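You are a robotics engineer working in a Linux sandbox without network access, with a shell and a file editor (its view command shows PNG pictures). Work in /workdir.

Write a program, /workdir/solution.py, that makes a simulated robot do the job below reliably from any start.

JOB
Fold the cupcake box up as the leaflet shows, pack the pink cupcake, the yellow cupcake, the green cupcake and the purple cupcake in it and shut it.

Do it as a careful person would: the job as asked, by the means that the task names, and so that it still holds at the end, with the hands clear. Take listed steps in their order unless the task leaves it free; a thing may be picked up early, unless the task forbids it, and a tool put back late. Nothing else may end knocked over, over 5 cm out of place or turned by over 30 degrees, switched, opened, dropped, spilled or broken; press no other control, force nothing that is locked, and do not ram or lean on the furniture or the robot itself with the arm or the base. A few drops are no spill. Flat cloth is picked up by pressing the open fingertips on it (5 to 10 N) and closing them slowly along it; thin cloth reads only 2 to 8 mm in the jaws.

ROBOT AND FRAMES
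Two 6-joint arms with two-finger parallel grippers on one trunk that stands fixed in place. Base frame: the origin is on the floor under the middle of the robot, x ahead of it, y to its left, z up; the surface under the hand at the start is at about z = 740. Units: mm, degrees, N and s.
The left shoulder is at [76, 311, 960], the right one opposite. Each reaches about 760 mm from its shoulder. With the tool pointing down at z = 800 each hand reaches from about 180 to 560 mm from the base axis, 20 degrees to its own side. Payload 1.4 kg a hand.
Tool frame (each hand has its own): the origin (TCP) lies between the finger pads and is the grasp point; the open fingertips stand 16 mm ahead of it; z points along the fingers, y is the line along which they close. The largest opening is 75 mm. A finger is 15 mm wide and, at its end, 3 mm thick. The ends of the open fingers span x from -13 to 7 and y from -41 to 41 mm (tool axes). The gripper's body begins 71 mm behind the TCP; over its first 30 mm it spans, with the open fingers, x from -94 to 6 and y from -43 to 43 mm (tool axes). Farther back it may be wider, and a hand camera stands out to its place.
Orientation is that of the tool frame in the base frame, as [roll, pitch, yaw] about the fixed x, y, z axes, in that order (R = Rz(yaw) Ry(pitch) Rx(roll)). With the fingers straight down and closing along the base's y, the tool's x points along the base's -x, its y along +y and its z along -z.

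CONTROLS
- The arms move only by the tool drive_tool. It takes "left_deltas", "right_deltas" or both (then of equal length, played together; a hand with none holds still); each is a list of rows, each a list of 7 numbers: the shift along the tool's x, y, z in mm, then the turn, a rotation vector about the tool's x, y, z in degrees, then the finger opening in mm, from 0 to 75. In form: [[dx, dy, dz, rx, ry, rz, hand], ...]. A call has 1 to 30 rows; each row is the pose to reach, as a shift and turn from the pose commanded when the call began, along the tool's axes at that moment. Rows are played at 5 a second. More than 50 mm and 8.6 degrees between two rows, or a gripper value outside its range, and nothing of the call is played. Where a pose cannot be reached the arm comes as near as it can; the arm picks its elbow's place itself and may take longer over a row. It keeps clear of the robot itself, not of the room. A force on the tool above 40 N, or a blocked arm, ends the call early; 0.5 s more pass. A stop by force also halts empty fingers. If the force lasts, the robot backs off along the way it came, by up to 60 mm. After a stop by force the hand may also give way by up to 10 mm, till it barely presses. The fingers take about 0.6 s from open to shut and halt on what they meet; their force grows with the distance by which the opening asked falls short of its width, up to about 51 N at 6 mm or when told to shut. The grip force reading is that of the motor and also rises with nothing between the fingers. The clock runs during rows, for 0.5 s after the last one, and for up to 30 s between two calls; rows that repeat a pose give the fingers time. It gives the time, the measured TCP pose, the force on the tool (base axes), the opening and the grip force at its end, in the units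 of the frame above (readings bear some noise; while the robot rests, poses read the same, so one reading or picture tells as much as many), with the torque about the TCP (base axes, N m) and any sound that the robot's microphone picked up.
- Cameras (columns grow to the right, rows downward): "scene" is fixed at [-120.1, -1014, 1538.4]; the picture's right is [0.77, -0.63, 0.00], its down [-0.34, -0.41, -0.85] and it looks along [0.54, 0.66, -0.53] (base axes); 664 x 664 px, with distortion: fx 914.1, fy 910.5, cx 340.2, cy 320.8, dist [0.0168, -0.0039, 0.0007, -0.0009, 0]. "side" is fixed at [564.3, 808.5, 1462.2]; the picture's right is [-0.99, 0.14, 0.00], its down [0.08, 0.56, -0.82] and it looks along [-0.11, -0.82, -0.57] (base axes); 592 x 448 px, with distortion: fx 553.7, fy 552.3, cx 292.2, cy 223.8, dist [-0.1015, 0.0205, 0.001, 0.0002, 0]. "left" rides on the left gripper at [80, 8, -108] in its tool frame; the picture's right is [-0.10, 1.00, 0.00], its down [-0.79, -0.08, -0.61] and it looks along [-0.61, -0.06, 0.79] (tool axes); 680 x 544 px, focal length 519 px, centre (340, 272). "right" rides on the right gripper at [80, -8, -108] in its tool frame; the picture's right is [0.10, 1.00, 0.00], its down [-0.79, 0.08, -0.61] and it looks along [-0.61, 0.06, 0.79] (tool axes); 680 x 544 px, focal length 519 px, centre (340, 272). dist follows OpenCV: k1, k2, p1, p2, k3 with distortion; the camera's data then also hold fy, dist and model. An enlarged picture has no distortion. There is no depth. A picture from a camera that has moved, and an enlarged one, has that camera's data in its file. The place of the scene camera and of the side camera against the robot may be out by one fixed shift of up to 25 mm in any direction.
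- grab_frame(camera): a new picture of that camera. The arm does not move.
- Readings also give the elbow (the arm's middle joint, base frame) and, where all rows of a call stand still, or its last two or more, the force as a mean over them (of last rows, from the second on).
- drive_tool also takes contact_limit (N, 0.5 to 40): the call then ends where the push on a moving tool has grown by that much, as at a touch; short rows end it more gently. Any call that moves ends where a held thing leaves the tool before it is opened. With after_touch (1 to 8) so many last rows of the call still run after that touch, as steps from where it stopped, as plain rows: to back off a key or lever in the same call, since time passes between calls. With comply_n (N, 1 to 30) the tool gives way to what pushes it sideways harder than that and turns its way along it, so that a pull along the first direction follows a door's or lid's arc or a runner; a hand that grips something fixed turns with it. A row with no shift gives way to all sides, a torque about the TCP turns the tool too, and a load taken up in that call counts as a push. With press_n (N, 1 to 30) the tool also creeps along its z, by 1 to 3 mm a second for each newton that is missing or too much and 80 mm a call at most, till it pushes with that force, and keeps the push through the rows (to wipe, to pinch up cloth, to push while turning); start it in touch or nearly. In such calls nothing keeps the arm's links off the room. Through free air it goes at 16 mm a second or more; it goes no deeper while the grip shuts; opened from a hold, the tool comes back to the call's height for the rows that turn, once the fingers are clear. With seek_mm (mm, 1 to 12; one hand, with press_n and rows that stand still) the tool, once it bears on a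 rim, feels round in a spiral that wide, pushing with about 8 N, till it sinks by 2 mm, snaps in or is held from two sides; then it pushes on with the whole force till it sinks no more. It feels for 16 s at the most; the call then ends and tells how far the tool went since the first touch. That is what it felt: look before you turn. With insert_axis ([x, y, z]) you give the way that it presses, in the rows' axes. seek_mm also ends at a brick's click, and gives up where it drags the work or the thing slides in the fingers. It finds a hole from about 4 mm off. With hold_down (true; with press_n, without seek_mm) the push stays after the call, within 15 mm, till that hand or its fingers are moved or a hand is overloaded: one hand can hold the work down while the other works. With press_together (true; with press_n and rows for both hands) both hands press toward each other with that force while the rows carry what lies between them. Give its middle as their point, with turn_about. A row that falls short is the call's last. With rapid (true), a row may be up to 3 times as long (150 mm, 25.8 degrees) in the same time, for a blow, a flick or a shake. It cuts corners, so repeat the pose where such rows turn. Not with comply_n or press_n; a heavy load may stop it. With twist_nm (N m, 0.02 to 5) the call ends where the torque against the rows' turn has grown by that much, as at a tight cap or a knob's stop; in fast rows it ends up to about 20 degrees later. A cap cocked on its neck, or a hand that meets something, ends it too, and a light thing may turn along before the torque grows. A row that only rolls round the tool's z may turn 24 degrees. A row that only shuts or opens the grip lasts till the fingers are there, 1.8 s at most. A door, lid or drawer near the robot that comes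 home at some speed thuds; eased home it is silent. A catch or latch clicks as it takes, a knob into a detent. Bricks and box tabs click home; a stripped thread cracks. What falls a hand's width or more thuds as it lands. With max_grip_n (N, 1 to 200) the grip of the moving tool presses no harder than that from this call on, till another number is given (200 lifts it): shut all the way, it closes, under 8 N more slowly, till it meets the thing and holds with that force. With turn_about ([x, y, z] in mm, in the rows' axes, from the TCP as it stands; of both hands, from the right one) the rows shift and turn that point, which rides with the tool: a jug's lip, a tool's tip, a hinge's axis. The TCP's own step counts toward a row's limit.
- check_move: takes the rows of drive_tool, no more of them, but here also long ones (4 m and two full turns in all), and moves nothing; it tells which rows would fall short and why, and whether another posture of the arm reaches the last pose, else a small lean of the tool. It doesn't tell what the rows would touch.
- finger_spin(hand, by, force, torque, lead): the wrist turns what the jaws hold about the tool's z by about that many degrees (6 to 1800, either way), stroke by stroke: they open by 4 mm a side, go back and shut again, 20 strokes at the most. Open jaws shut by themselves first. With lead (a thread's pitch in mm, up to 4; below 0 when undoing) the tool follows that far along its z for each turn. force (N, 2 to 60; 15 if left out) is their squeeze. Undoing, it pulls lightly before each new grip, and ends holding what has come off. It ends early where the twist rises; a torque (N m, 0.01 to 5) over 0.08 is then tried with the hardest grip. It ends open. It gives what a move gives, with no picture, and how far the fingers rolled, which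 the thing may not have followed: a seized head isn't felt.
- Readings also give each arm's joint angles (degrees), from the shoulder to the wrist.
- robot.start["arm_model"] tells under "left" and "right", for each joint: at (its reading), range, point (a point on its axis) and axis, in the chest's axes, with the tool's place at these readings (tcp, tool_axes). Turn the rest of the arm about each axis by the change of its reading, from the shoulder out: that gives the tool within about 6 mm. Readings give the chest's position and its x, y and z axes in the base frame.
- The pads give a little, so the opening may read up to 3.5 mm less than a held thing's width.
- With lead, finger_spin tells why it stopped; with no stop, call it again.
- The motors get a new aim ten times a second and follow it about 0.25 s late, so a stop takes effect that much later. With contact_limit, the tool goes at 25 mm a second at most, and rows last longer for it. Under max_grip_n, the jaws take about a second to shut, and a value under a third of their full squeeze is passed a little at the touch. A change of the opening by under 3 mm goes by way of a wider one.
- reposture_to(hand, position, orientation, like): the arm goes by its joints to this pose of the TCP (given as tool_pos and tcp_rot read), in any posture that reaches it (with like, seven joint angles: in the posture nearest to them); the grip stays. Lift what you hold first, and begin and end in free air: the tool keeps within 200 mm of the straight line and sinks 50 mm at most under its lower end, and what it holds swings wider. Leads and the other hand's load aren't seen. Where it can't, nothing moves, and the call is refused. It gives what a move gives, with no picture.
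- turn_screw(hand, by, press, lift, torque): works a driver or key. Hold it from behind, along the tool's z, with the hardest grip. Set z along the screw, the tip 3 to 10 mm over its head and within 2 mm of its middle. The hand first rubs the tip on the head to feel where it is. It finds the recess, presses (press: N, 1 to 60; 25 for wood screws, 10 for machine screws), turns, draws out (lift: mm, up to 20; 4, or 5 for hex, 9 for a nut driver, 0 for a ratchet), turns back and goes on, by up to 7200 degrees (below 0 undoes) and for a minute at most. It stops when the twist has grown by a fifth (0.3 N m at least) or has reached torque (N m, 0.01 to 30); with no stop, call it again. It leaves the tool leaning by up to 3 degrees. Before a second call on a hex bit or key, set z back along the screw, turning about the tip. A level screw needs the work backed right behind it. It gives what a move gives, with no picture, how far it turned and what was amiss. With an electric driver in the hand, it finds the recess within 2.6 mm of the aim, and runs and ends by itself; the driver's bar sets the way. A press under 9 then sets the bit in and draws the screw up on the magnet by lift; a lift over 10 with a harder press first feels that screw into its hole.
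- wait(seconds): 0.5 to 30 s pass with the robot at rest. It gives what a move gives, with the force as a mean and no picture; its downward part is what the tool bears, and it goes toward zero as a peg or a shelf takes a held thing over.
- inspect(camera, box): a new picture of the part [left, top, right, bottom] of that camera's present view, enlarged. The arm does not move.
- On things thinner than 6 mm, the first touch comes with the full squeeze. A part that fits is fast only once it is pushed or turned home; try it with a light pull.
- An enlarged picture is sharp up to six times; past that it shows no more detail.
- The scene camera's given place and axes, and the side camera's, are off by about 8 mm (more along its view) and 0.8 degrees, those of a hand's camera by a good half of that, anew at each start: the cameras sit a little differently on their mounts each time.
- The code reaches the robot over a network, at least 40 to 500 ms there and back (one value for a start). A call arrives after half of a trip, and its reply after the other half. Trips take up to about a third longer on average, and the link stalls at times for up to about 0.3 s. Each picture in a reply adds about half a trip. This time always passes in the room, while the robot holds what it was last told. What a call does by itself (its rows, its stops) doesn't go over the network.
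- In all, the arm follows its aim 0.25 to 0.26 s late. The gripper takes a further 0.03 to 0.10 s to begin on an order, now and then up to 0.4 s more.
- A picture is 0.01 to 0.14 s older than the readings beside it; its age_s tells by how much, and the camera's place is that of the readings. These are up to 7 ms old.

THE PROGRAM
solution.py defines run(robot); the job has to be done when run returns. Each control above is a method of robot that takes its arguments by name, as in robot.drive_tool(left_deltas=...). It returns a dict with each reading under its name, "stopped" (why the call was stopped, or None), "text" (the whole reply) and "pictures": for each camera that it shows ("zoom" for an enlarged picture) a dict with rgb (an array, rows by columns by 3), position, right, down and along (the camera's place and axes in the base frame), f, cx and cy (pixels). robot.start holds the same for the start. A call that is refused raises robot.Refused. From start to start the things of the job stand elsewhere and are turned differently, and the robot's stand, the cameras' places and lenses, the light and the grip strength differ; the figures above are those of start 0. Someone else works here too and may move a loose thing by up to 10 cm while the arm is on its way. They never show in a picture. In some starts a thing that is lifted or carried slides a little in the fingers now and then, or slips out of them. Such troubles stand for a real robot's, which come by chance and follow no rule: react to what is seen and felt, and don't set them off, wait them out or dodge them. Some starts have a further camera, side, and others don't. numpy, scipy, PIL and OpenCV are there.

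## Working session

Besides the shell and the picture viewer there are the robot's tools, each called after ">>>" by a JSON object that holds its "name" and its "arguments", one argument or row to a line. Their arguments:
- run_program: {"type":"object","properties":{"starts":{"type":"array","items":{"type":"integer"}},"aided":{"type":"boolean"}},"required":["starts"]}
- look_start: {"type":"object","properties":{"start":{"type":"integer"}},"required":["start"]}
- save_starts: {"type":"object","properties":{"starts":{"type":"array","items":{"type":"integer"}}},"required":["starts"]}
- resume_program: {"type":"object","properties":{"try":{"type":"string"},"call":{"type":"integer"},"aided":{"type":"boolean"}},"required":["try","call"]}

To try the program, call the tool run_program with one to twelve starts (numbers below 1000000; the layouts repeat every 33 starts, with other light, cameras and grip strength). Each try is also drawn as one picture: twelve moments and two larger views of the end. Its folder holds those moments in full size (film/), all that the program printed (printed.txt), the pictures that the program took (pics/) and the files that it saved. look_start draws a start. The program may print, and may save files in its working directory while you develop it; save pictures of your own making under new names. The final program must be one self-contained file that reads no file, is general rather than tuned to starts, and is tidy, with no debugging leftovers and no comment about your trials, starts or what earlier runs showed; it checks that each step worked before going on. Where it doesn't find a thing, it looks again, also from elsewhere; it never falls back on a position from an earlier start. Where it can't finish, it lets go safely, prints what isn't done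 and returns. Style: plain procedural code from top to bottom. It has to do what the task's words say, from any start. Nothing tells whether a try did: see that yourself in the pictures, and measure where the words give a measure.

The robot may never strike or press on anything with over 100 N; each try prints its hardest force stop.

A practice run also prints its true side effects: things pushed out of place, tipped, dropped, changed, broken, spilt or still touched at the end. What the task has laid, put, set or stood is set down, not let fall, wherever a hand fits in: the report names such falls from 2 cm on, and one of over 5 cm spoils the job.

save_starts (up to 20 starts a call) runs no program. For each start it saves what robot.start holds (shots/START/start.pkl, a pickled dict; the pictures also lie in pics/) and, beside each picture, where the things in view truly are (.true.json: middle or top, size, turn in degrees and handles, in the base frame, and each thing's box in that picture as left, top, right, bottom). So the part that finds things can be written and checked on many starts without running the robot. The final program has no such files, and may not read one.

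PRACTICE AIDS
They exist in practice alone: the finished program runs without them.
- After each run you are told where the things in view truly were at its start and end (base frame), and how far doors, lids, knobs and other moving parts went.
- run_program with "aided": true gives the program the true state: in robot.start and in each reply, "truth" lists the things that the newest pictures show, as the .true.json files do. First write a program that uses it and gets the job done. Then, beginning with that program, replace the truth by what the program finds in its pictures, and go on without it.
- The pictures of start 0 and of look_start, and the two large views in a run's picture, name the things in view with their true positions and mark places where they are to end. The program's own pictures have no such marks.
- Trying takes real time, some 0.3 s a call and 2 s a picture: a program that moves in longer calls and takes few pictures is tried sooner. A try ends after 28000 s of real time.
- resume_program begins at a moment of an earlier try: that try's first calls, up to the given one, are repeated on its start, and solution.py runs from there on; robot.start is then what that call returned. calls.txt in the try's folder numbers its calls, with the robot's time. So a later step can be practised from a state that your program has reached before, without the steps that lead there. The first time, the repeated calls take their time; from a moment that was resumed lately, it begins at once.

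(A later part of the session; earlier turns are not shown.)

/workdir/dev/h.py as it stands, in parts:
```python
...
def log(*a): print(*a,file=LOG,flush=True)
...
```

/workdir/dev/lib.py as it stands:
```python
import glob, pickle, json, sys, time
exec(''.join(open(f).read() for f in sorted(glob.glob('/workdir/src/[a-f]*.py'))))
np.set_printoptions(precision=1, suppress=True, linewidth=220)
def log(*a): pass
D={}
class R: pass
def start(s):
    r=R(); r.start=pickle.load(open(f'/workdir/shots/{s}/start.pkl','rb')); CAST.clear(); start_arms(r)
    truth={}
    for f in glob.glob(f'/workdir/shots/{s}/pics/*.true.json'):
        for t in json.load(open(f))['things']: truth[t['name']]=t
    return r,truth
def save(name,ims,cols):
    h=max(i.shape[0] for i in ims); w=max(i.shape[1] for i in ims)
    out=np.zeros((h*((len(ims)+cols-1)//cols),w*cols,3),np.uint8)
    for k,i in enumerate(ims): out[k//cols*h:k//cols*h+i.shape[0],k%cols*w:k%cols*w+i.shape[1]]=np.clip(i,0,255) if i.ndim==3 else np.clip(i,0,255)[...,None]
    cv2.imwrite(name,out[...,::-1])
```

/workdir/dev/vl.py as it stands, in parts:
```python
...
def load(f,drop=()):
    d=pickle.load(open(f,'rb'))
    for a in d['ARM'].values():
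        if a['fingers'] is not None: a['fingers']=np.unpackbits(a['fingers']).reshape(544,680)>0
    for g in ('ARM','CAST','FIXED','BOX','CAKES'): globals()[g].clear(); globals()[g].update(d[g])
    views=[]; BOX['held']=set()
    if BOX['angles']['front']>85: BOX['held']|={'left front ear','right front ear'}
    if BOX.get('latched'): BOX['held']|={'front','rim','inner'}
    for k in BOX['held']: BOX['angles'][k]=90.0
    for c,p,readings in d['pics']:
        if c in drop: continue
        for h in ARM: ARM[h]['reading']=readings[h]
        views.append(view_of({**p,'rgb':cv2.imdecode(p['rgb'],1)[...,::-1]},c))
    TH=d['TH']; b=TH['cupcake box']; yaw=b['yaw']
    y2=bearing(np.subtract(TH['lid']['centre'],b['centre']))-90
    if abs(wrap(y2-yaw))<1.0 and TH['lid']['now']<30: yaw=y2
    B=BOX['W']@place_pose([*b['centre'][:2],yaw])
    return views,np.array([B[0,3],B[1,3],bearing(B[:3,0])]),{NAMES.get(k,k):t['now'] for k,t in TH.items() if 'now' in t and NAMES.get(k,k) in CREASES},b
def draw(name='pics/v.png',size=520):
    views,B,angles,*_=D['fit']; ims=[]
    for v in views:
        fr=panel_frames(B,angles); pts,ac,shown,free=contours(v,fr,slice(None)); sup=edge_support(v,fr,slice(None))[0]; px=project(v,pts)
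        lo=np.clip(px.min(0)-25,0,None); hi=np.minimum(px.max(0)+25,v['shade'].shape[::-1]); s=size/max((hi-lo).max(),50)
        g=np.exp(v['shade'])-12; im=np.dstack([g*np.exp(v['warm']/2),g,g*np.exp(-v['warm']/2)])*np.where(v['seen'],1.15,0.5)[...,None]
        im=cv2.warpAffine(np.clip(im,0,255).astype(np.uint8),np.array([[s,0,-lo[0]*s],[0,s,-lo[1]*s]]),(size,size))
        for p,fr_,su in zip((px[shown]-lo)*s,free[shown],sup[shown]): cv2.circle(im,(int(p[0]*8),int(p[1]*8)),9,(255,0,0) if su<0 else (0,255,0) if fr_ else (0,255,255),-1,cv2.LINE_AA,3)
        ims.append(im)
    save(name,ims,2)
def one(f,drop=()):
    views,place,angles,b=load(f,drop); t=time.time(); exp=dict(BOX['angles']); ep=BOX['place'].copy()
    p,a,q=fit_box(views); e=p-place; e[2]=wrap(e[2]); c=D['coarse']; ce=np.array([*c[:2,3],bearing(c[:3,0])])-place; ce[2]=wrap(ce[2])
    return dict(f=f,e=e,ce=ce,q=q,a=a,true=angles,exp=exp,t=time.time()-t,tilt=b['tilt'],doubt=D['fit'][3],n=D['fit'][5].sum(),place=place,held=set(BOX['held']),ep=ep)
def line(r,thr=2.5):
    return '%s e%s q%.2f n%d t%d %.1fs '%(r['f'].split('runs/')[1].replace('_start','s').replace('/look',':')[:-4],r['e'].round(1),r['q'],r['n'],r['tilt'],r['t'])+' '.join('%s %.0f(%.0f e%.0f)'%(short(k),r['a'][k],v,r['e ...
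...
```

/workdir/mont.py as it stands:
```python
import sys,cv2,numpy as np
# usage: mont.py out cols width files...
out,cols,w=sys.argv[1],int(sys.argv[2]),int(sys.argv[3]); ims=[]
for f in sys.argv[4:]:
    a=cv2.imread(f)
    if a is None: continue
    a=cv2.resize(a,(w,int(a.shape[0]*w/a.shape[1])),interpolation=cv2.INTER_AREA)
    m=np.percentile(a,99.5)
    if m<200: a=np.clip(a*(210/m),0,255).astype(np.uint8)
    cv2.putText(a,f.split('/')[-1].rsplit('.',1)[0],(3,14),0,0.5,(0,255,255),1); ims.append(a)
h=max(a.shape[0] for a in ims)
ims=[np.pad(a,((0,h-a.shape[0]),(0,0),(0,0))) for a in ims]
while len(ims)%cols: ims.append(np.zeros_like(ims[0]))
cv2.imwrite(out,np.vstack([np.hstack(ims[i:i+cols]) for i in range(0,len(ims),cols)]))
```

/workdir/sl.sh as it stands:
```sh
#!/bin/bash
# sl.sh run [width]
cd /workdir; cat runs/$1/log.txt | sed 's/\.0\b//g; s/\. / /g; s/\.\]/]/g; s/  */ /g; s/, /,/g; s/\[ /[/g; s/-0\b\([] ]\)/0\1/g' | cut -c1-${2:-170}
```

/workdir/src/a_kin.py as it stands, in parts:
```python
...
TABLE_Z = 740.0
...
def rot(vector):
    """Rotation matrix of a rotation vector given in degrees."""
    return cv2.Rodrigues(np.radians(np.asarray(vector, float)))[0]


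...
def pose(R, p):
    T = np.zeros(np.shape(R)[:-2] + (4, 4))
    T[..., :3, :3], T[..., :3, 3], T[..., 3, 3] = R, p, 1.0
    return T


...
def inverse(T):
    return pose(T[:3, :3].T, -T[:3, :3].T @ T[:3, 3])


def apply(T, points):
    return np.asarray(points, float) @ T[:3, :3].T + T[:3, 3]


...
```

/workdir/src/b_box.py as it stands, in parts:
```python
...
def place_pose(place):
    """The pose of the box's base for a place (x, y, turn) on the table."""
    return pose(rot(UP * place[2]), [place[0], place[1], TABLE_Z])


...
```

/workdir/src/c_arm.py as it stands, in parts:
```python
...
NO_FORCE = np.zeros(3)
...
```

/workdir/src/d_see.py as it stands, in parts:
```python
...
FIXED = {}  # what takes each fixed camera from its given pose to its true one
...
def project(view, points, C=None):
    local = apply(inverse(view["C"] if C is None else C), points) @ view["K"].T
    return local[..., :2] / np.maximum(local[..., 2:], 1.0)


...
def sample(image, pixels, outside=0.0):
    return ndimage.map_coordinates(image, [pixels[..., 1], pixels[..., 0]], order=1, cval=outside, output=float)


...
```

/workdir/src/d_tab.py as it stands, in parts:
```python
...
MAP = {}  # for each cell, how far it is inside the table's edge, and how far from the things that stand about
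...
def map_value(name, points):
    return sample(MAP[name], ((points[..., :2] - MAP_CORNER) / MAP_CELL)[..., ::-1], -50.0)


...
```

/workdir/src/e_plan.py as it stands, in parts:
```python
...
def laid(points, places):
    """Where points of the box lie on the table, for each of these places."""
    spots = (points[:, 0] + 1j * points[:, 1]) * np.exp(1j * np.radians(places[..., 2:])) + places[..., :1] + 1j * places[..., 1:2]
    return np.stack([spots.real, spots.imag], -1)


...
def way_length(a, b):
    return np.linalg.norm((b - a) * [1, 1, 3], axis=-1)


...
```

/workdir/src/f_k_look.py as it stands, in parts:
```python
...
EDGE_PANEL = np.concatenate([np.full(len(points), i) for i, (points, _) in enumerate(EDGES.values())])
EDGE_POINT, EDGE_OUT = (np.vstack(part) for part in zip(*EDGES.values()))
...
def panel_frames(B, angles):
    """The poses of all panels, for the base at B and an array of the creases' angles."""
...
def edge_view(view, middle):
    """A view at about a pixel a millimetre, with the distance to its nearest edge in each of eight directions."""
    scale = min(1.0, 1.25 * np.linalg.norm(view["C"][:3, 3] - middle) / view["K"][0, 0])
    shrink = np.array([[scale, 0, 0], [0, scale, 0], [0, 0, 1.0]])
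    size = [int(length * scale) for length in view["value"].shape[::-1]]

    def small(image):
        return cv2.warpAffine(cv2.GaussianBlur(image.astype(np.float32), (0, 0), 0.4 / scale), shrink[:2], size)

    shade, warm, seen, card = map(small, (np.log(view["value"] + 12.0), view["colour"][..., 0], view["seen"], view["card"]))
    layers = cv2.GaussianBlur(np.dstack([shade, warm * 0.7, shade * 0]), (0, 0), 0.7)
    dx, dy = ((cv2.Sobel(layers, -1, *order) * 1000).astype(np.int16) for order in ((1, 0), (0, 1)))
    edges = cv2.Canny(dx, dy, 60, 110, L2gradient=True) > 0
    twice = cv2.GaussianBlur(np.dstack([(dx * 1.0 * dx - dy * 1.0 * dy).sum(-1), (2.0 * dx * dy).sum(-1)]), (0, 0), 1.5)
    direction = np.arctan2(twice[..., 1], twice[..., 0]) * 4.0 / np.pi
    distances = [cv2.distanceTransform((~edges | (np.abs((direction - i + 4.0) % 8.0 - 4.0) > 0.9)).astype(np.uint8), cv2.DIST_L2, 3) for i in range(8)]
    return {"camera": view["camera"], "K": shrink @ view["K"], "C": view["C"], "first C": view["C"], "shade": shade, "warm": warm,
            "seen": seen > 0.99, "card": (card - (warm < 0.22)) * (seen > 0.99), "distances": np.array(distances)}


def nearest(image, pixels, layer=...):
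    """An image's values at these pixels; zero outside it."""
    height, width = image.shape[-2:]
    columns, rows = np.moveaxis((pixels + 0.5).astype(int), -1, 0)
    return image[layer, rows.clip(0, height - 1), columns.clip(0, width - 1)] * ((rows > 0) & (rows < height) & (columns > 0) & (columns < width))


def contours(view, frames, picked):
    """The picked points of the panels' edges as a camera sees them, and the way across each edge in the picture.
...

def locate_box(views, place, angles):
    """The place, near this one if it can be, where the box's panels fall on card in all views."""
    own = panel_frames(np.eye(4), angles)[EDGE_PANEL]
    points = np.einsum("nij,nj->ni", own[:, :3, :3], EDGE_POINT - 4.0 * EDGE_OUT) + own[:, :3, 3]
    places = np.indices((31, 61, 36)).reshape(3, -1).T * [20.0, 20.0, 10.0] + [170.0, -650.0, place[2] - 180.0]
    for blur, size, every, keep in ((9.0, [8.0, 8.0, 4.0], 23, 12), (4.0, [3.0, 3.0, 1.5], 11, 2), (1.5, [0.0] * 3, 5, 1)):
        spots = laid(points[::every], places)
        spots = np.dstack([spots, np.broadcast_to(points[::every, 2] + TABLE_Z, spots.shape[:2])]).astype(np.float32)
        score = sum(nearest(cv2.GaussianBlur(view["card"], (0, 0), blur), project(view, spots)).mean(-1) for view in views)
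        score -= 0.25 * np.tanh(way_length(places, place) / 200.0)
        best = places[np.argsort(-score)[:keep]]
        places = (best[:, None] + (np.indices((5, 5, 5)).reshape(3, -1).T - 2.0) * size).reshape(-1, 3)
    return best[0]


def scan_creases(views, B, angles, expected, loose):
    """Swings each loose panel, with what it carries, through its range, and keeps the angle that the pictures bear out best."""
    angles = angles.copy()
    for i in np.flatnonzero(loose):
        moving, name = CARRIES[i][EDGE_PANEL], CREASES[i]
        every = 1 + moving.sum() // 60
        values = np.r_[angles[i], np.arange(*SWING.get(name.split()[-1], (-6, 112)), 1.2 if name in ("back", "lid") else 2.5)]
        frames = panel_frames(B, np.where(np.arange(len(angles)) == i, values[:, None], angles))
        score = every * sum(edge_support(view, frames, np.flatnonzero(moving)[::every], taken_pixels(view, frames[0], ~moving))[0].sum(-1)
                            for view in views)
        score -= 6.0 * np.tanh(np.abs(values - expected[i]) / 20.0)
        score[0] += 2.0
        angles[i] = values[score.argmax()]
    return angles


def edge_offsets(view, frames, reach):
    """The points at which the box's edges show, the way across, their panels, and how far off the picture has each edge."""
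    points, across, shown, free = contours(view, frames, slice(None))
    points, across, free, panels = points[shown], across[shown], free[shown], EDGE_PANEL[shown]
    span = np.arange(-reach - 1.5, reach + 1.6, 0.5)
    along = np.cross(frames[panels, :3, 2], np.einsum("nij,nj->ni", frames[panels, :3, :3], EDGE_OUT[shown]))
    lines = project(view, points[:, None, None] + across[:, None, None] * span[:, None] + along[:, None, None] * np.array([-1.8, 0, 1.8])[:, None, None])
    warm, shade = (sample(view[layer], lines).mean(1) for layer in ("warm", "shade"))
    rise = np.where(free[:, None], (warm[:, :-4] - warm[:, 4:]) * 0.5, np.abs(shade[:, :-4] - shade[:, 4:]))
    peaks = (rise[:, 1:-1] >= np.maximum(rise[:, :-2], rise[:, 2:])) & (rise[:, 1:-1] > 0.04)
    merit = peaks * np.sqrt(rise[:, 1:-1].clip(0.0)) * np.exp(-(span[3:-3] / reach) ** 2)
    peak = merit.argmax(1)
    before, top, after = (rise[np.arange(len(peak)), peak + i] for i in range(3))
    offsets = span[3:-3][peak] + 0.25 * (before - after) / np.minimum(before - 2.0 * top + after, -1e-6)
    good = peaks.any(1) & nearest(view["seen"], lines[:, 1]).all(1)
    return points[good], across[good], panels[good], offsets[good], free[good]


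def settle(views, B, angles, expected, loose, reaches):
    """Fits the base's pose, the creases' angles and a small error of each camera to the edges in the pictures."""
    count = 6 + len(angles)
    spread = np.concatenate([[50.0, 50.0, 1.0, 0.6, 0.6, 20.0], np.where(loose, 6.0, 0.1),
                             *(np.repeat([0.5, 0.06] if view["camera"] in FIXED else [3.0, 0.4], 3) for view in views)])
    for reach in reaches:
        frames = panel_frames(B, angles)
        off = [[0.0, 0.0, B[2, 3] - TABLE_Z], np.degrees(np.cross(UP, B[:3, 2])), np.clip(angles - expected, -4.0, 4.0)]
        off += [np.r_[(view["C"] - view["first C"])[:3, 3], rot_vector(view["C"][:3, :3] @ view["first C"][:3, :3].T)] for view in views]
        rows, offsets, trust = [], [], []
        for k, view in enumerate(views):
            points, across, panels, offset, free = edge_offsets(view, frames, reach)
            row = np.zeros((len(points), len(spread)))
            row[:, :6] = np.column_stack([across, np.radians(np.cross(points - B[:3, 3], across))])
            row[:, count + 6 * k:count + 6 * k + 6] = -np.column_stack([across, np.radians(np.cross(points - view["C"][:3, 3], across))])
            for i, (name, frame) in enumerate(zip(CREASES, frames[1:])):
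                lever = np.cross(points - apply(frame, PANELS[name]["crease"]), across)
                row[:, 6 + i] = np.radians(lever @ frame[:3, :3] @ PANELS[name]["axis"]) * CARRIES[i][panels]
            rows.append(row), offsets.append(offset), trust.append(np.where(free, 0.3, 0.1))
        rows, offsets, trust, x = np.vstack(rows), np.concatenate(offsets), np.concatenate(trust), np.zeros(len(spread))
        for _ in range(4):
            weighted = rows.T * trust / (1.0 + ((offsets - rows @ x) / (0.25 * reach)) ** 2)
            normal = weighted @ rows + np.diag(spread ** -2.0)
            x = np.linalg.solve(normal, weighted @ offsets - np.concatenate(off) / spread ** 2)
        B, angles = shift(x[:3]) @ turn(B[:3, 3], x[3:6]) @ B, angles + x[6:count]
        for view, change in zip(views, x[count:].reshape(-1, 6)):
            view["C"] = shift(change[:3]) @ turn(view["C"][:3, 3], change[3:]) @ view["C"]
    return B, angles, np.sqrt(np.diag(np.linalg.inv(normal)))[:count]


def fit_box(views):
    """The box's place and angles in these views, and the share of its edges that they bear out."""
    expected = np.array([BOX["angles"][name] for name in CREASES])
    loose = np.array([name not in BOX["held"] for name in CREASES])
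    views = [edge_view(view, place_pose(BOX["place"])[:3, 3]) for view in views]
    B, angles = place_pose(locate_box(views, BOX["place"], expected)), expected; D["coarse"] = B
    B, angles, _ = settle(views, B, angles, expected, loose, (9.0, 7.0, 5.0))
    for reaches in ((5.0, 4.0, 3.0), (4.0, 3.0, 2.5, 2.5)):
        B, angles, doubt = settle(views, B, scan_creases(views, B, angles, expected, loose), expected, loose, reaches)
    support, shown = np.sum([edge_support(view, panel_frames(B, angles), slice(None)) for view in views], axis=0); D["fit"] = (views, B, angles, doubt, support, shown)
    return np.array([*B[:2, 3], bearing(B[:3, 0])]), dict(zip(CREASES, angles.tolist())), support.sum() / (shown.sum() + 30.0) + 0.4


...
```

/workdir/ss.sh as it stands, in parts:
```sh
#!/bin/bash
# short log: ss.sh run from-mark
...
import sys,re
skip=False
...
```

View /workdir/pics/v.png

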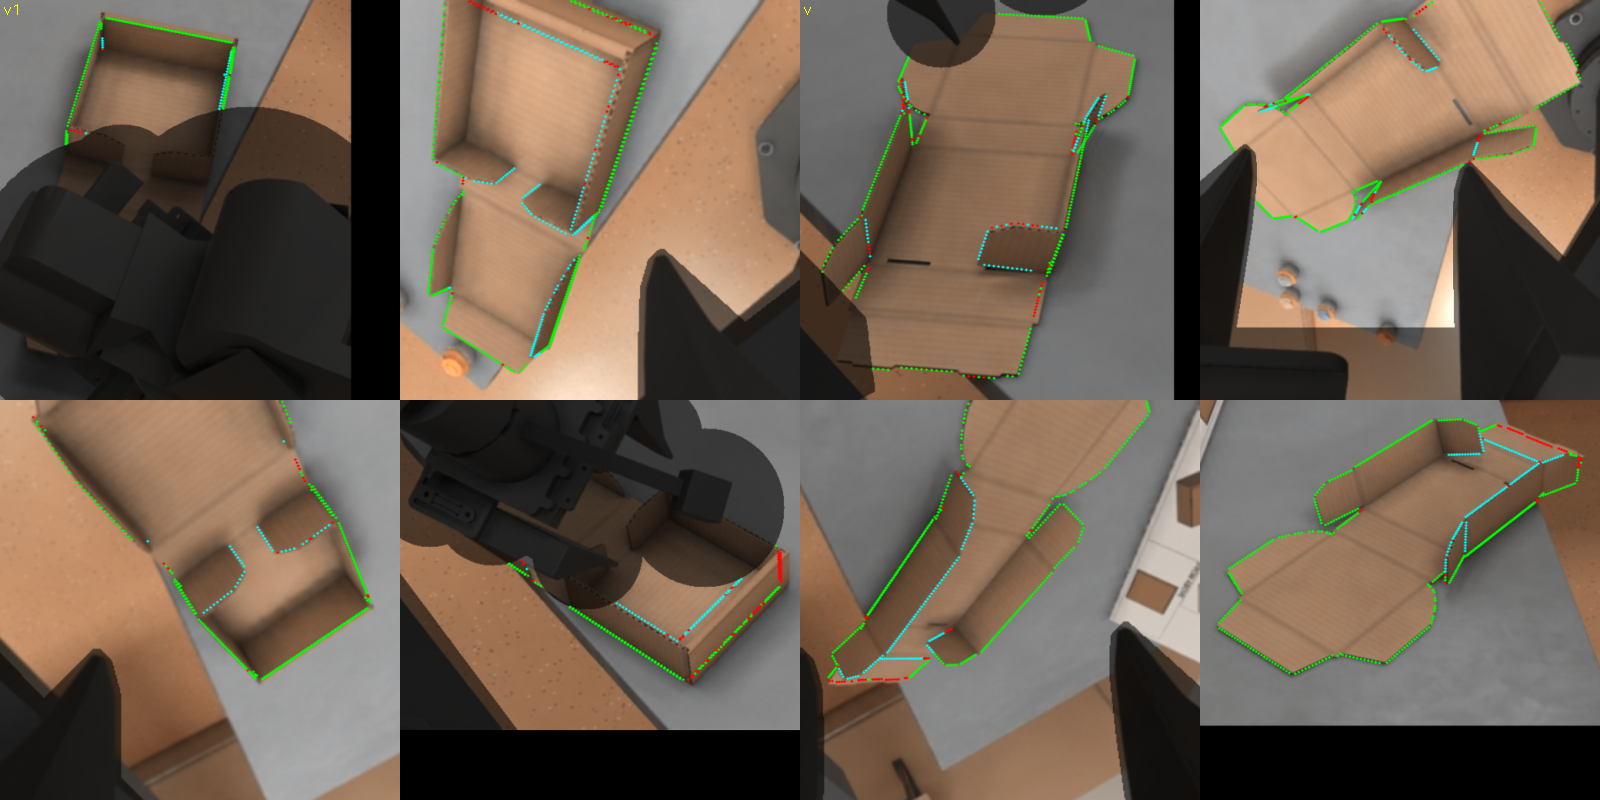

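```bash
cd /workdir && cat > dev/v2.py <<'E'
exec(open('/workdir/dev/vl.py').read().split("if __name__")[0])
for n in sys.argv[2:]:
    r=one('/workdir/runs/%s/look%03d.pkl'%(sys.argv[1],int(n))); views,B,angles=D['fit'][:3]
    print(line(r),'coarse',r['ce'],'z %.1f'%(B[2,3]-740),np.degrees(B[:2,2]))
    Bt=place_pose(r['place']); 
    print('    ',[(v['camera'],(apply(v['C']@inverse(v['first C']),B[:3,3])-B[:3,3]).round(1).tolist()) for v in views])
E
python dev/v2.py 084_start1 55 57 59 60 61 62 63 65
```

```text
084s1:055 e[-0.8  1.   0.1] q0.82 n1961 t0 4.2s P 4(1 e1) coarse [-2.2  0.8 -0.2] z 0.1 [-0.5 -0. ]
     [('scene', [0.6, -0.6, 0.2]), ('right', [1.2, -0.3, 1.5]), ('left', [-1.2, -1.1, 11.8]), ('side', [-0.7, 0.9, 0.3])]
084s1:057 e[-0.6  0.2  0.1] q0.83 n1846 t0 4.2s  coarse [-1.2 -0.2  0.2] z 0.2 [-0.6 -0. ]
     [('scene', [0.8, -1.2, 0.5]), ('right', [1.5, 1.5, -0.3]), ('left', [-2.3, 1.8, 17.2]), ('side', [-0.4, 1.0, 0.5])]
084s1:059 e[-0.4 -0.  -0.2] q0.68 n1950 t0 4.0s P 15(29 e18) coarse [-0.8  1.3  0.1] z 0.4 [ 0.1 -0. ]
     [('scene', [0.1, -0.3, -0.0]), ('right', [1.2, 0.3, 0.8]), ('left', [-5.1, -1.0, -2.0]), ('side', [-0.0, 0.5, 0.3])]
084s1:060 e[-0.2 -0.6 -0. ] q0.86 n1977 t0 4.1s P 43(47 e44) coarse [ 1.  -0.8  0.4] z 0.1 [ 0.  -0.1]
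     [('scene', [-0.0, -0.3, -0.1]), ('right', [1.6, 1.7, 1.1]), ('left', [-4.4, -4.6, 16.3]), ('side', [0.2, -0.0, 0.2])]
084s1:061 e[-2.3  8.4 -0.2] q0.76 n1328 t0 4.2s rbe 92(89 e89) L 3(-0 e0) lbe 89(86 e86) coarse [-5.9 20.9 -0.9] z -0.7 [-0.1  0.2]
     [('scene', [0.7, -0.5, 0.5]), ('right', [0.9, 0.4, 2.2]), ('left', [1.0, -0.2, 8.9]), ('side', [-0.5, 0.1, 0.0])]
084s1:062 e[-2.8 10.3  0.2] q0.66 n1666 t0 4.0s P 75(47 e47) lbe 83(87 e86) coarse [-6.8 25.9 -0.8] z 0.2 [-0.1 -0.4]
     [('scene', [-0.0, 0.4, -0.3]), ('right', [2.8, -4.0, 0.1]), ('left', [-2.1, 0.9, 8.4]), ('side', [0.2, -0.7, -0.3])]
084s1:063 e[-2.7  9.6  0.1] q0.74 n1561 t0 4.0s rbe 91(88 e88) lw 102(94 e94) coarse [-6.9 29.1 -1.6] z -0.2 [-0.1 -0.3]
     [('scene', [0.4, -0.1, 0.2]), ('right', [0.2, 2.3, 2.9]), ('left', [-0.8, -0.8, 8.2]), ('side', [-0.2, -0.5, -0.3])]
084s1:065 e[-0.1  1.7 -0.4] q0.84 n1450 t0 3.8s B 34(41 e42) L 18(11 e11) lbe 93(88 e88) ls 94(91 e91) coarse [-6.3  1.  -0.1] z 0.4 [-0.1  0.3]
     [('scene', [-0.0, -0.4, 0.0]), ('right', [4.8, 1.9, 1.7]), ('left', [2.3, -1.9, 7.4]), ('side', [-0.6, 0.3, 0.2])]
```

```bash
cd /workdir && python - <<'E'
s=open('src/f_k_look.py').read()
old=s[s.index('    shade, warm, seen, card = map'):s.index('    dx, dy = ')]
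new='''    warm, red = np.moveaxis(view["colour"], -1, 0)
    brown = np.clip((warm - 0.05) / 0.42, 0.0, 1.0) * np.clip(2.0 - (0.4 * warm - red) / 0.042, 0.0, 1.0)
    shade, brown, seen = map(small, (np.log(view["value"] + 12.0), brown, view["seen"]))
    layers = cv2.GaussianBlur(np.dstack([shade, brown * 0.3, shade * 0]), (0, 0), 0.7)
'''
s=s.replace(old,new)
s=s.replace('''"shade": shade, "warm": warm,
            "seen": seen > 0.99, "card": (card - (warm < 0.22)) * (seen > 0.99),''','''"shade": shade, "brown": brown,
            "seen": seen > 0.99, "card": np.clip(4.0 * brown - 2.0, -1.0, 1.0) * (seen > 0.99),''')
s=s.replace('''    warm, shade = (sample(view[layer], lines).mean(1) for layer in ("warm", "shade"))
    rise = np.where(free[:, None], (warm[:, :-4] - warm[:, 4:]) * 0.5,''','''    brown, shade = (sample(view[layer], lines).mean(1) for layer in ("brown", "shade"))
    rise = np.where(free[:, None], (brown[:, :-4] - brown[:, 4:]) * 0.25,''')
old=s[s.index("def locate_box"):s.index("def scan_creases")]
new='''def outline_fit(view, blur, inner, outer):
    """How well pixels just inside and outside the box's outline part card from what lies behind it."""
    card = cv2.GaussianBlur(view["card"], (0, 0), blur)
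    return ((nearest(card, inner) - nearest(card, outer)) * nearest(view["seen"], inner) * nearest(view["seen"], outer)).sum(-1)


def outline_points(view, B, angles, margin):
    """Points just inside and just outside the box's outline in a view, in the box's frame."""
    points, across, shown, free = contours(view, panel_frames(B, angles), slice(None, None, 3))
    return [apply(inverse(B), (points + across * way)[free]) for way in (-margin, margin)]


def locate_box(views, place, angles):
    """The place, near this one if it can be, where the box's panels fall on card and its outline on the card's."""
    def pixels(view, points):
        spots = laid(points, places)
        return project(view, np.dstack([spots, np.broadcast_to(points[:, 2] + TABLE_Z, spots.shape[:2])]))

    own = panel_frames(np.eye(4), angles)[EDGE_PANEL]
    points = (np.einsum("nij,nj->ni", own[:, :3, :3], EDGE_POINT - 8.0 * EDGE_OUT) + own[:, :3, 3])[::29]
    places = np.indices((27, 55, 36)).reshape(3, -1).T * [20.0, 20.0, 10.0] + [190.0, -600.0, place[2] - 180.0]
    places = places[map_value("table", places) > -40.0]
    score = sum(nearest(cv2.GaussianBlur(view["card"], (0, 0), 8.0), pixels(view, points)).mean(-1) for view in views)
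    first = places[(score - 0.25 * np.tanh(way_length(places, place) / 200.0)).argmax()]
    found = []
    for best in (first, place)[:1 + (way_length(first, place) > 30.0)]:
        for size in (7.0, 3.0):
            places = best + (np.indices((11, 11, 7)).reshape(3, -1).T - [5, 5, 3]) * [size, size, 0.4 * size]
            outlines = [outline_points(view, place_pose(best), angles, size) for view in views]
            score = sum(outline_fit(view, 0.7 * size, *(pixels(view, points) for points in outline)) for view, outline in zip(views, outlines))
            best = places[score.argmax()]
        found.append((score.max(), best))
    return max(found, key=lambda entry: entry[0])[1]


def steady_view(view, B, angles):
    """Turns a view's camera till the box's outline lies on the card's."""
    shifts = (np.indices((21, 21)).reshape(2, -1).T - 10.0) * 2.0
    pixels = (project(view, apply(B, points)) + shifts[:, None] for points in outline_points(view, B, angles, 4.0))
    right, down = np.degrees(shifts[(outline_fit(view, 2.5, *pixels) - 0.4 * np.linalg.norm(shifts, axis=1)).argmax()] / view["K"][0, 0])
    view["C"] = view["C"] @ pose(rot([down, -right, 0.0]), NO_FORCE)


'''
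s=s.replace(old,new)
s=s.replace('''D["coarse"] = B
''','''D["coarse"] = B
    for view in views:
        if view["camera"] not in FIXED:
            steady_view(view, B, angles)
''')
s=s.replace("[3.0, 0.4], 3)","[4.0, 0.9], 3)")
open('src/f_k_look.py','w').write(s)
s=open('dev/vl.py').read()
s=s.replace("im=np.dstack([g*np.exp(v['warm']/2),g,g*np.exp(-v['warm']/2)])","im=np.dstack([g*np.exp(v['brown']/4),g,g*np.exp(-v['brown']/4)])")
s=s.replace("'BOX','CAKES'): globals()[g].clear(); globals()[g].update(d[g])\n","'BOX','CAKES'): globals()[g].clear(); globals()[g].update(d[g])\n    MAP.update(pickle.load(open(f.rsplit('/',1)[0]+'/ck_0.pkl','rb'))['MAP'])\n")
open('dev/vl.py','w').write(s)
E
grep -n "def map_value" -A8 src/d_tab.py; python dev/v2.py 084_start1 45 59 60 61 62 63 65;  python dev/v2.py 084_start0 32 40
```

```text
13:def map_value(name, points):
14-    return sample(MAP[name], ((points[..., :2] - MAP_CORNER) / MAP_CELL)[..., ::-1], -50.0)
15-
16-
17-def best_span(coordinate, weights):
18-    """The interval of a coordinate over which the weights have the largest sum."""
19-    low = coordinate.min()
20-    total = np.r_[0.0, np.bincount(((coordinate - low) / MAP_CELL).astype(int), weights).cumsum()]
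21-    end = (total - np.minimum.accumulate(total)).argmax()
084s1:045 e[-1.1  1.9  0.1] q0.87 n1677 t0 3.1s I 80(102 e103) coarse [-2.1  3.  -0.1] z -0.1 [0.  0.3]
     [('scene', [0.2, -1.2, 0.5]), ('right', [1.4, -2.5, 0.6]), ('left', [0.7, -4.1, 10.1]), ('side', [-0.7, 1.5, 0.9])]
084s1:059 e[-1.   0.2 -0.4] q0.84 n2011 t0 3.0s P 53(29 e18) coarse [0.2 0.3 0.1] z 0.2 [0.1 0.3]
     [('scene', [-0.1, -0.2, -0.3]), ('right', [1.2, 0.3, 0.0]), ('left', [-3.1, -10.7, 12.9]), ('side', [-0.6, 0.7, 0.1])]
084s1:060 e[-0.7 -0.5 -0.1] q0.87 n1974 t0 3.1s P 43(47 e44) coarse [0.  0.2 0.4] z 0.3 [ 0.2 -0. ]
     [('scene', [-0.1, -0.3, -0.1]), ('right', [1.7, 1.6, 1.0]), ('left', [-4.2, -4.4, 14.9]), ('side', [0.0, 0.2, 0.2])]
084s1:061 e[-0.3  1.2 -0.2] q0.81 n1357 t0 3.5s rw 95(91 e91) lbe 83(86 e86) coarse [-0.9 -0.1  0.6] z -0.2 [0.  0.1]
     [('scene', [0.5, -0.3, 0.2]), ('right', [1.8, -1.8, 2.0]), ('left', [1.3, -2.3, 9.2]), ('side', [-0.2, 0.2, 0.3])]
084s1:062 e[-0.8  0.6 -0.1] q0.85 n1584 t0 2.8s B 11(14 e15) L 2(-1 e-0) coarse [-1.8 -0.1  0.7] z -0.1 [0.1 0. ]
     [('scene', [0.3, -0.4, 0.2]), ('right', [2.0, -0.7, 0.7]), ('left', [-1.1, -3.2, 9.2]), ('side', [-0.1, 0.1, 0.1])]
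084s1:063 e[-0.4  1.5 -0.2] q0.85 n1483 t0 2.9s L 2(-1 e-1) coarse [-1.9  2.1  0.4] z -0.1 [-0.   0.1]
     [('scene', [0.3, -0.4, 0.2]), ('right', [2.2, -1.2, 1.2]), ('left', [0.0, -4.1, 8.6]), ('side', [-0.1, 0.2, 0.3])]
084s1:065 e[ 0.4  2.  -0.4] q0.84 n1447 t0 2.9s B 35(41 e42) L 18(11 e11) P 43(47 e47) coarse [-7.3 -2.   0.3] z 0.3 [0.1 0.1]
     [('scene', [0.2, -0.5, 0.2]), ('right', [5.6, 2.6, 1.3]), ('left', [3.5, -2.8, 6.1]), ('side', [-0.7, 0.3, 0.2])]
084s0:032 e[-0.4  0.5  0.7] q0.83 n2012 t0 3.7s P -7(-0 e-0) lw -1(1 e1) coarse [-0.7 -0.4  0.2] z -0.4 [-0.3 -0. ]
     [('scene', [0.1, 0.9, 0.2]), ('right', [-2.6, 2.3, 0.8]), ('left', [-1.9, 1.8, 4.7]), ('side', [-0.6, -0.9, 0.8])]
084s0:040 e[0.  1.1 0.4] q0.84 n1832 t1 3.2s  coarse [ 2.3 -0.4  0.2] z 0.6 [-1.1 -0.7]
     [('scene', [0.0, 0.7, -0.1]), ('right', [-2.3, 3.2, -0.5]), ('left', [-1.7, 1.3, 3.3]), ('side', [-0.1, -0.4, -0.2])]
```

```bash
cd /workdir && python dev/vl.py 084_start1 59 && cp pics/v.png pics/v1.png && python dev/vl.py 084_start1 65 && python mont.py pics/v.png 2 800 pics/v1.png pics/v.png
```

```text
084s1:059 e[-1.   0.2 -0.4] q0.84 n2011 t0 3.3s P 53(29 e18)
084s1:065 e[ 0.4  2.  -0.4] q0.84 n1447 t0 2.5s B 35(41 e42) L 18(11 e11) P 43(47 e47)
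```

View /workdir/pics/v.png

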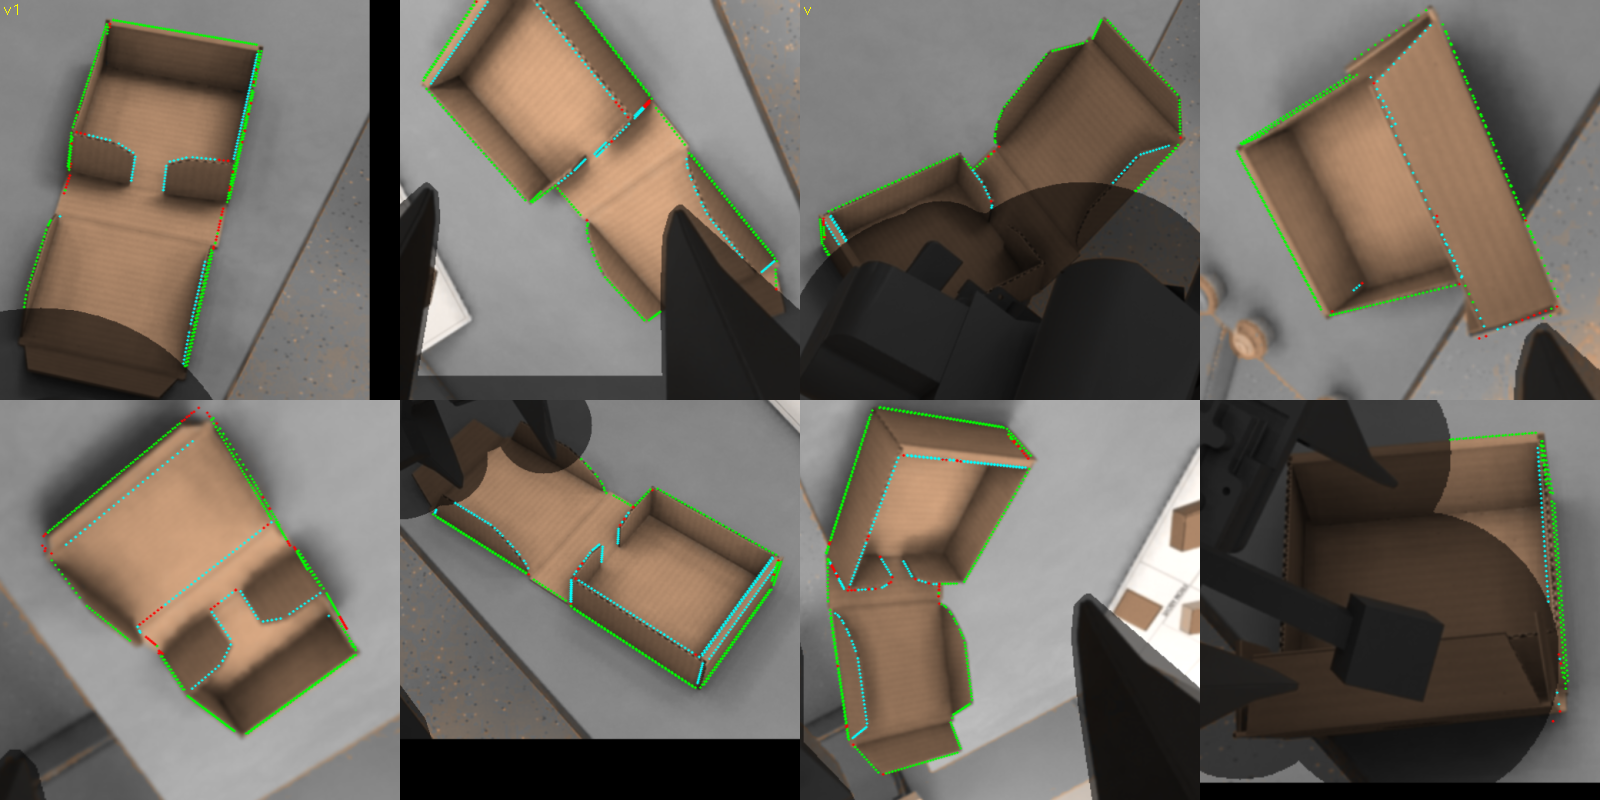

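```bash
cd /workdir && for r in runs/07[2-9]* runs/08[2-4]*; do [ -f $r/log.txt ] && echo "$(basename $r) $(grep -a '^blank' $r/log.txt | tr -s ' ' | cut -c6-32 | tr '\n' ' ') $(grep -a ' miss ' $r/log.txt | python3 -c "
import sys,re
print([l.strip() for l in sys.stdin if 'None' in l or max(abs(float(x)) for x in re.findall(r'-?\d+\.?\d*',l))>8])") $(grep -a -c 'slipped\|not in the hand\|left the tool' $r/log.txt)"; done | grep '\[ *[0-9]' | cut -c1-170; ./sl.sh 084_start1 190 | grep -B4 -A3 "left the tool" | head -12;  ./sl.sh 084_start1 190 | grep -B4 "TROUBLE.*40\|TROUBLE.*force" | head -6; ./sl.sh 084_start13 190 | grep -B3 -A2 "TROUBLE" | head -14
```

```text
072_start0  [ 472. -176. -164.] 0.90  [] 0
072_start16  [ 328. -200. -56.] 0.72  [] 0
072_start4  [ 532. -216. 168.] 0.83  [] 0
073_start0  [ 472. -176. -164.] 0.90  [] 0
073_start1  [ 504. -276. 144.] 0.82  [] 0
073_start16  [ 328. -200. -56.] 0.72  [] 0
073_start5  [ 384. -268. 124.] 0.77  [] 0
082_start0  [ 472. -176. -164.] 0.90  [] 0
082_start1  [ 504. -276. 144.] 0.82  [] 2
082_start16  [ 328. -200. -56.] 0.72  [] 0
082_start5  [ 384. -268. 124.] 0.77  [] 2
083_start0  [ 472. -176. -164.] 0.90  [] 0
083_start1  [ 504. -276. 144.] 0.82  [] 2
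083_start11  [ 468. -176. -48.] 0.79  ['miss [-1. 18.  0.]', 'miss [1.8 8.4 0. ]'] 4
083_start16  [ 328. -200. -56.] 0.72  ['miss [106.9  46.6   0. ]', 'miss [ 64.5 -37.1   0. ]', 'miss [ 281.9 -163.6    0. ]', 'miss [130.7 -81.9   0. ]', 'miss [134.5 -85
083_start4  [ 528. -216. 168.] 0.83  [] 0
083_start5  [ 384. -264. 124.] 0.77  [] 0
084_start0  [ 472. -176. -164.] 0.90  [] 0
084_start1  [ 504. -276. 144.] 0.82  ['miss [-15.8  -5.8   0. ]'] 2
084_start11  [ 468. -176. -48.] 0.79  ['miss [ 0.3 17.4  0. ]', 'miss [2.2 8.4 0. ]'] 0
084_start13  [ 324. -132. 160.] 0.85  ['miss [-2.2  8.9  0. ]'] 0
084_start4  [ 532. -216. 168.] 0.83  [] 0
084_start5  [ 384. -264. 124.] 0.77  ['miss [41.2 22.7  0. ]', 'miss [15.4  8.4  0. ]'] 0
084_start7  [ 436. -168. -176.] 0.81  ['miss [-8.2  2.9  0. ]'] 0
== squeeze_task ('right side',172) t781
 place [451 -354 -151] -> [] 0.3s
 way right [1] margin 9
near t794 r [59 -8 3] e [6 -8 -4] F [-2 1 -20] w75 
 ODD ['stopped in row 20 (right hand): the held thing left the tool; the commanded pose is now the measured one']
TROUBLE an arm was held up: stopped in row 20 (right hand): the held thing left the tool; the commanded pose is now the measured one
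state t799 l [-141 -625 319] e [0 0 0] F [0 -1 -1] w75 r [65 -2 33] e [0 0 0] F [-3 -1 -3] w28 box(449,-358,741,-153 t0) rs=106 
look n26 c321 t808 box(475,-336,742,-159 t0) rs=82 
== squeeze_task ('right side',172) t808
look n27 c332 t831 
 carried 1 [423 -381 -137] for [400 -400 -135]
 way right [1] margin 15
 ODD ['stopped in row 3 (right hand): the force on the tool passed its limit at 40 N (the readings are from after the stop); the commanded pose is now the measured one']
TROUBLE an arm was held up: stopped in row 3 (right hand): the force on the tool passed its limit at 40 N (the readings are from after the stop); the commanded pose is now the measured one
look n14 c188 t470 
== fold_task ('left side',104) t470
 place [371 -1 166] -> [[320,0,225]] 0.4s
TROUBLE the box cannot be moved that way
state t470 l [200 -241 285] e [0 0 -1] F [1 0 0] w75 r [17 294 317] e [1 0 3] F [1 1 -1] w74 
look n15 c192 t470 
== fold_task ('left side',104) t470
 place [371 -1 166] -> [[320,80,225]] 0.3s
TROUBLE the box cannot be moved that way
state t470 l [200 -241 285] e [0 0 -1] F [1 0 0] w75 r [17 294 317] e [1 0 3] F [1 1 -1] w74 
look n16 c196 t470 
```

```bash
cd /workdir && ./sl.sh 084_start1 200 | grep -B9 -A2 "TROUBLE.*force" | head -14 | grep -v ODD; ./sl.sh 084_start0 200 | grep -B5 -A1 "TROUBLE" | grep -v ODD; for s in 0 4 5 11 7; do echo "### $s"; ./ss.sh 084_start$s 1 | sed '/MARK 2/q' | cut -c1-150; done
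```

```text
 way right [1] margin 16
near t818 r [-92 -38 34] e [-13 -3 -1] F [-1 1 -1] w40 
take t819 r [-73 -39 30] e [-13 -3 -5] F [1 0 0] w2 box(487,-330,742,-161 t0) ls=97 
work t822 r [-70 -39 30] e [-30 2 -5] F [3 0 -2] w2 box(413,-386,744,-139 t2) ls=101 
left t824 r [-57 -57 66] e [-12 0 -15] F [0 0 1] w40 box(409,-387,742,-138 t0) ls=89 
look n27 c332 t831 
 carried 1 [423 -381 -137] for [400 -400 -135]
 way right [1] margin 15
TROUBLE an arm was held up: stopped in row 3 (right hand): the force on the tool passed its limit at 40 N (the readings are from after the stop); the commanded pose is now the measured one
state t840 l [-239 -616 319] e [0 0 0] F [0 1 -1] w75 r [92 -15 3] e [0 0 0] F [0 0 0] w75 box(449,-379,742,-145 t0) rs=65 
look n28 c341 t849 
 place [470 -169 -163] -> [[360,-120,-120],[400,-80,-90]] 0.5s
 way left [60,14] margin 8
hold t255 r [105 113 4] e [0 3 -1] F [1 0 -7] w0 
near t264 l [-105 -112 6] e [0 -2 -1] F [2 -1 -7] w0 
TROUBLE an arm was held up: stopped in row 14 (left hand): the force on the tool passed its limit at 40 N (the readings are from after the stop); the commanded pose is now the measured one
state t267 l [-73 -138 8] e [0 0 0] F [0 0 0] w0 r [104 110 6] e [0 0 0] F [-1 0 0] w0 box(442,-149,742,-151 t0) 
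--
look n27 c347 t860 
 carried 1 [405 -478 -134] for [400 -480 -135]
 way right [0] margin 12
near t870 r [-53 -2 3] e [-1 -2 -2] F [0 0 -17] w75 
TROUBLE an arm was held up: stopped in row 12 (right hand): the force on the tool passed its limit at 40 N (the readings are from after the stop); the commanded pose is now the measured one
state t873 l [-485 -568 326] e [0 0 0] F [0 0 0] w75 r [-56 0 22] e [0 0 0] F [0 0 0] w66 box(406,-485,741,-134 t0) ls=90 
### 0
 !MARK 1 call 101 t235 {'drive_tool': (61,98),'grab_frame': (30,29),'ins
lever (left side,55) t235 > [[360,-120,-120],[400,-80,-90]] !TROUBLE an arm was held up: stopped in row 14 (left hand): the force o
lever (left side,55) t285 > [[360,-80,-120],[440,-40,-75]] c 2 [368 -85 -122] c 2 [431 -47 -94] c 2 [443 -43 -77] wk:rs=10,B=18,ls=49 lt:rs=1,B=5,ls=1
fold (left side,104) t457 > [[440,-40,-75]] c 2 [441 -42 -76] felt -1.5 wk:ls=101 lt:ls=58
tilt (right side,55) t527 > [[440,0,-90]] lt:ls=58 c 1 [444 -13 -90] wk:rs=49,B=20,ls=51 lt:rs=25,B=4,ls=58
fold (right side,104) t591 > [] wk:rs=100,rbe=-2 lt:rs=58,B=3
squeeze (right side,155) t623 > [[360,-120,-75]] lt:ls=58 c 1 [366 -120 -74] wk:rfe=-8,rs=139,rbe=-8 lt:rfe=0,rs=83,rbe=-1
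squeeze (left side,155) t683 > [[360,-120,-60]] lt:ls=58 c 1 [359 -120 -59] wk:lfe=-8,ls=139,lbe=-8 lt:lfe=1,ls=83,lbe=-1
squeeze (right side,172) t742 > [[360,-200,-120],[440,-360,-150]] lt:ls=83 c 1 [362 -192 -119] lt:ls=83 c 1 [442 -356 -149] wk:rfe=-20,rs=146,rbe=-20 
squeeze (left side,172) t835 > [[400,-480,-135]] lt:ls=83 c 1 [405 -478 -134] !TROUBLE an arm was held up: stopped in row 12 (right hand): the force  
squeeze (left side,172) t881 > [[360,0,-120],[400,-240,-45]] lt:ls=83 c 1 [364 -6 -120] lt:ls=83 c 1 [401 -236 -45] wk:lfe=-20,ls=146,lbe=-20 lt:lfe=-
### 4
 !MARK 1 call 105 t238 {'drive_tool': (65,99),'grab_frame': (30,28),'ins
lever (right side,55) t238 > [] wk:rs=51,B=16,ls=7 lt:rs=16,F=2,B=4,ls=1 lk:rs=20,B=1
fold (right side,104) t298 > [] wk:rs=97 lt:rs=55,F=0
tilt (left side,55) t327 > [[440,-40,255]] lt:rs=55 c 1 [448 -36 -106] wk:rs=55,rbe=2,B=3,ls=39 lt:B=1,ls=20
fold (left side,104) t407 > [] felt -1.2 wk:rbe=0,ls=96 lt:ls=55
squeeze (right side,155) t441 > [[440,-40,-90]] lt:ls=55 c 1 [451 -48 -89] wk:rfe=-4,rs=137,rbe=-4 lt:rfe=0,rs=82,rbe=0
squeeze (right side,172) t494 > [] wk:rfe=-19,rs=146,rbe=-20 lt:rs=90
squeeze (left side,155) t532 > [[440,-200,-75]] wk:rfe=-18 lt:ls=55 c 1 [446 -207 -74] wk:ls=135 lt:ls=80
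squeeze (left side,172) t593 > [[440,-440,-60]] lt:ls=80 c 1 [444 -435 -60] wk:lfe=-16,ls=144,lbe=-16 lt:lfe=-12,ls=88,lbe=-12 !MARK 2 call 259 t653 {
### 5
 !MARK 1 call 104 t213 {'drive_tool': (62,91),'grab_frame': (32,27),'ins
lever (right side,55) t213 > [[480,-120,135]] c 2 [478 -127 132] wk:rs=48,B=18,ls=11 lt:rs=16,B=5,ls=1 lk:rs=18,B=3
fold (right side,104) t301 > [] felt 2.4 wk:rs=102,rbe=-2 lt:rs=58
tilt (left side,55) t332 > [[360,-40,195],[400,-80,255]] lt:rs=58 c 1 [372 -41 -165] lt:rs=58 c 1 [399 -74 -106] wk:rs=50,B=19,ls=48 lt:rs=58,B=4,ls=2
fold (left side,104) t430 > [] wk:ls=100,lbe=-2 lt:ls=57
squeeze (left side,155) t460 > [[360,-40,-105]] lt:ls=57 c 1 [366 -60 -104] wk:B=2,ls=138,lbe=-7,lfe=-7 lt:ls=83,lbe=-1,lfe=0
squeeze (left side,172) t510 > [[360,-40,-105]] lt:ls=83 c 1 [361 -51 -104] wk:ls=145,lbe=-18,lfe=-18 lt:ls=87,lbe=-10,lfe=-10
squeeze (right side,155) t563 > [[320,40,-135]] lt:ls=87 c 1 [320 29 -134] wk:rs=134,rbe=-3 lt:rs=80,rbe=-1
squeeze (right side,172) t614 > [[360,-120,-195]] lt:rs=80 c 1 [366 -111 166] wk:rs=144,rbe=-15,rfe=-15 lt:rs=88,rbe=-12,rfe=-12 !MARK 2 call 293 t668
### 11
 !MARK 1 call 105 t224 {'drive_tool': (64,98),'grab_frame': (31,26),'ins
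lever (left side,55) t224 > [] wk:ls=48,B=18,rs=12 lt:ls=16,F=2,B=5,rs=1 lk:ls=18,B=3
fold (left side,104) t269 > [] felt -0.8 wk:ls=101,lbe=-2 lt:ls=58
tilt (right side,55) t301 > [[440,-40,-90]] lt:ls=58 c 1 [446 -53 -90] wk:ls=48,B=21,rs=50 lt:ls=58,B=5,rs=26
fold (right side,104) t365 > [] wk:B=3,rs=101,rbe=-3 lt:rs=58
squeeze (right side,155) t395 > [] wk:F=0,rfe=-6,rs=138,rbe=-6 lt:rfe=0,rs=82,rbe=-1
squeeze (right side,172) t429 > [] wk:rfe=-22,rs=146,rbe=-22 lt:rfe=-18,rs=90,rbe=-18
squeeze (left side,155) t465 > [[400,-200,-75]] lt:ls=58 c 1 [403 -207 -76] wk:lfe=-6,ls=138,lbe=-6 lt:lfe=0,ls=82,lbe=-2
squeeze (left side,172) t519 > [[400,-200,-45]] lt:ls=82 c 1 [401 -195 -46] wk:lfe=-20,ls=146,lbe=-20 lt:ls=90 !MARK 2 call 244 t568 {'drive_tool': (1
### 7
 !MARK 1 call 103 t217 {'drive_tool': (63,93),'grab_frame': (30,25),'ins
lever (right side,55) t217 > [[480,-120,-210]] c 2 [471 -117 154] wk:rs=2 lk:rs=4
lever (right side,55) t303 > [] wk:rs=50,F=2,B=20,ls=12 lt:rs=17,B=6,ls=1 lk:rs=19,B=4
fold (right side,104) t351 > [[480,-120,150]] c 2 [479 -120 151] felt -0.1 wk:rs=97 lt:rs=55,L=-2
tilt (left side,55) t413 > [[480,-360,105],[480,-80,45]] lt:rs=55 c 1 [484 -360 106] lt:rs=55 c 1 [482 -173 64] lt:rs=55 c 1 [473 -92 46] wk:rs=49,B=2
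fold (left side,104) t515 > [] wk:B=3,ls=100,lbe=-2 lt:ls=57
squeeze (right side,155) t545 > [[480,-200,75],[480,-200,120]] lt:ls=57 c 1 [483 -190 76] lt:ls=57 c 1 [481 -195 121] wk:rfe=-4,rs=136,rbe=-4 lt:rfe=-
squeeze (left side,155) t617 > [[480,-280,75]] lt:ls=57 c 1 [481 -268 77] wk:lfe=-6,ls=138,lbe=-6 lt:lfe=0,ls=82,lbe=-1
squeeze (left side,172) t669 > [[440,-360,30]] wk:ls=92 lt:ls=82 c 1 [449 -352 32] wk:lfe=-16,ls=144,lbe=-16 lt:lfe=-9,ls=87,lbe=-10
squeeze (right side,172) t727 > [[480,-280,105],[440,-240,150]] lt:ls=88 c 1 [482 -279 105] lt:ls=88 c 1 [445 -241 150] wk:rfe=-15,rs=144,rbe=-15 lt:r
squeeze (right side,172) t795 > [] wk:rfe=-24,rs=147,rbe=-24 lt:rfe=-18,rs=90,rbe=-18 !MARK 2 call 364 t827 {'drive_tool': (230,612),'grab_frame': (72
```

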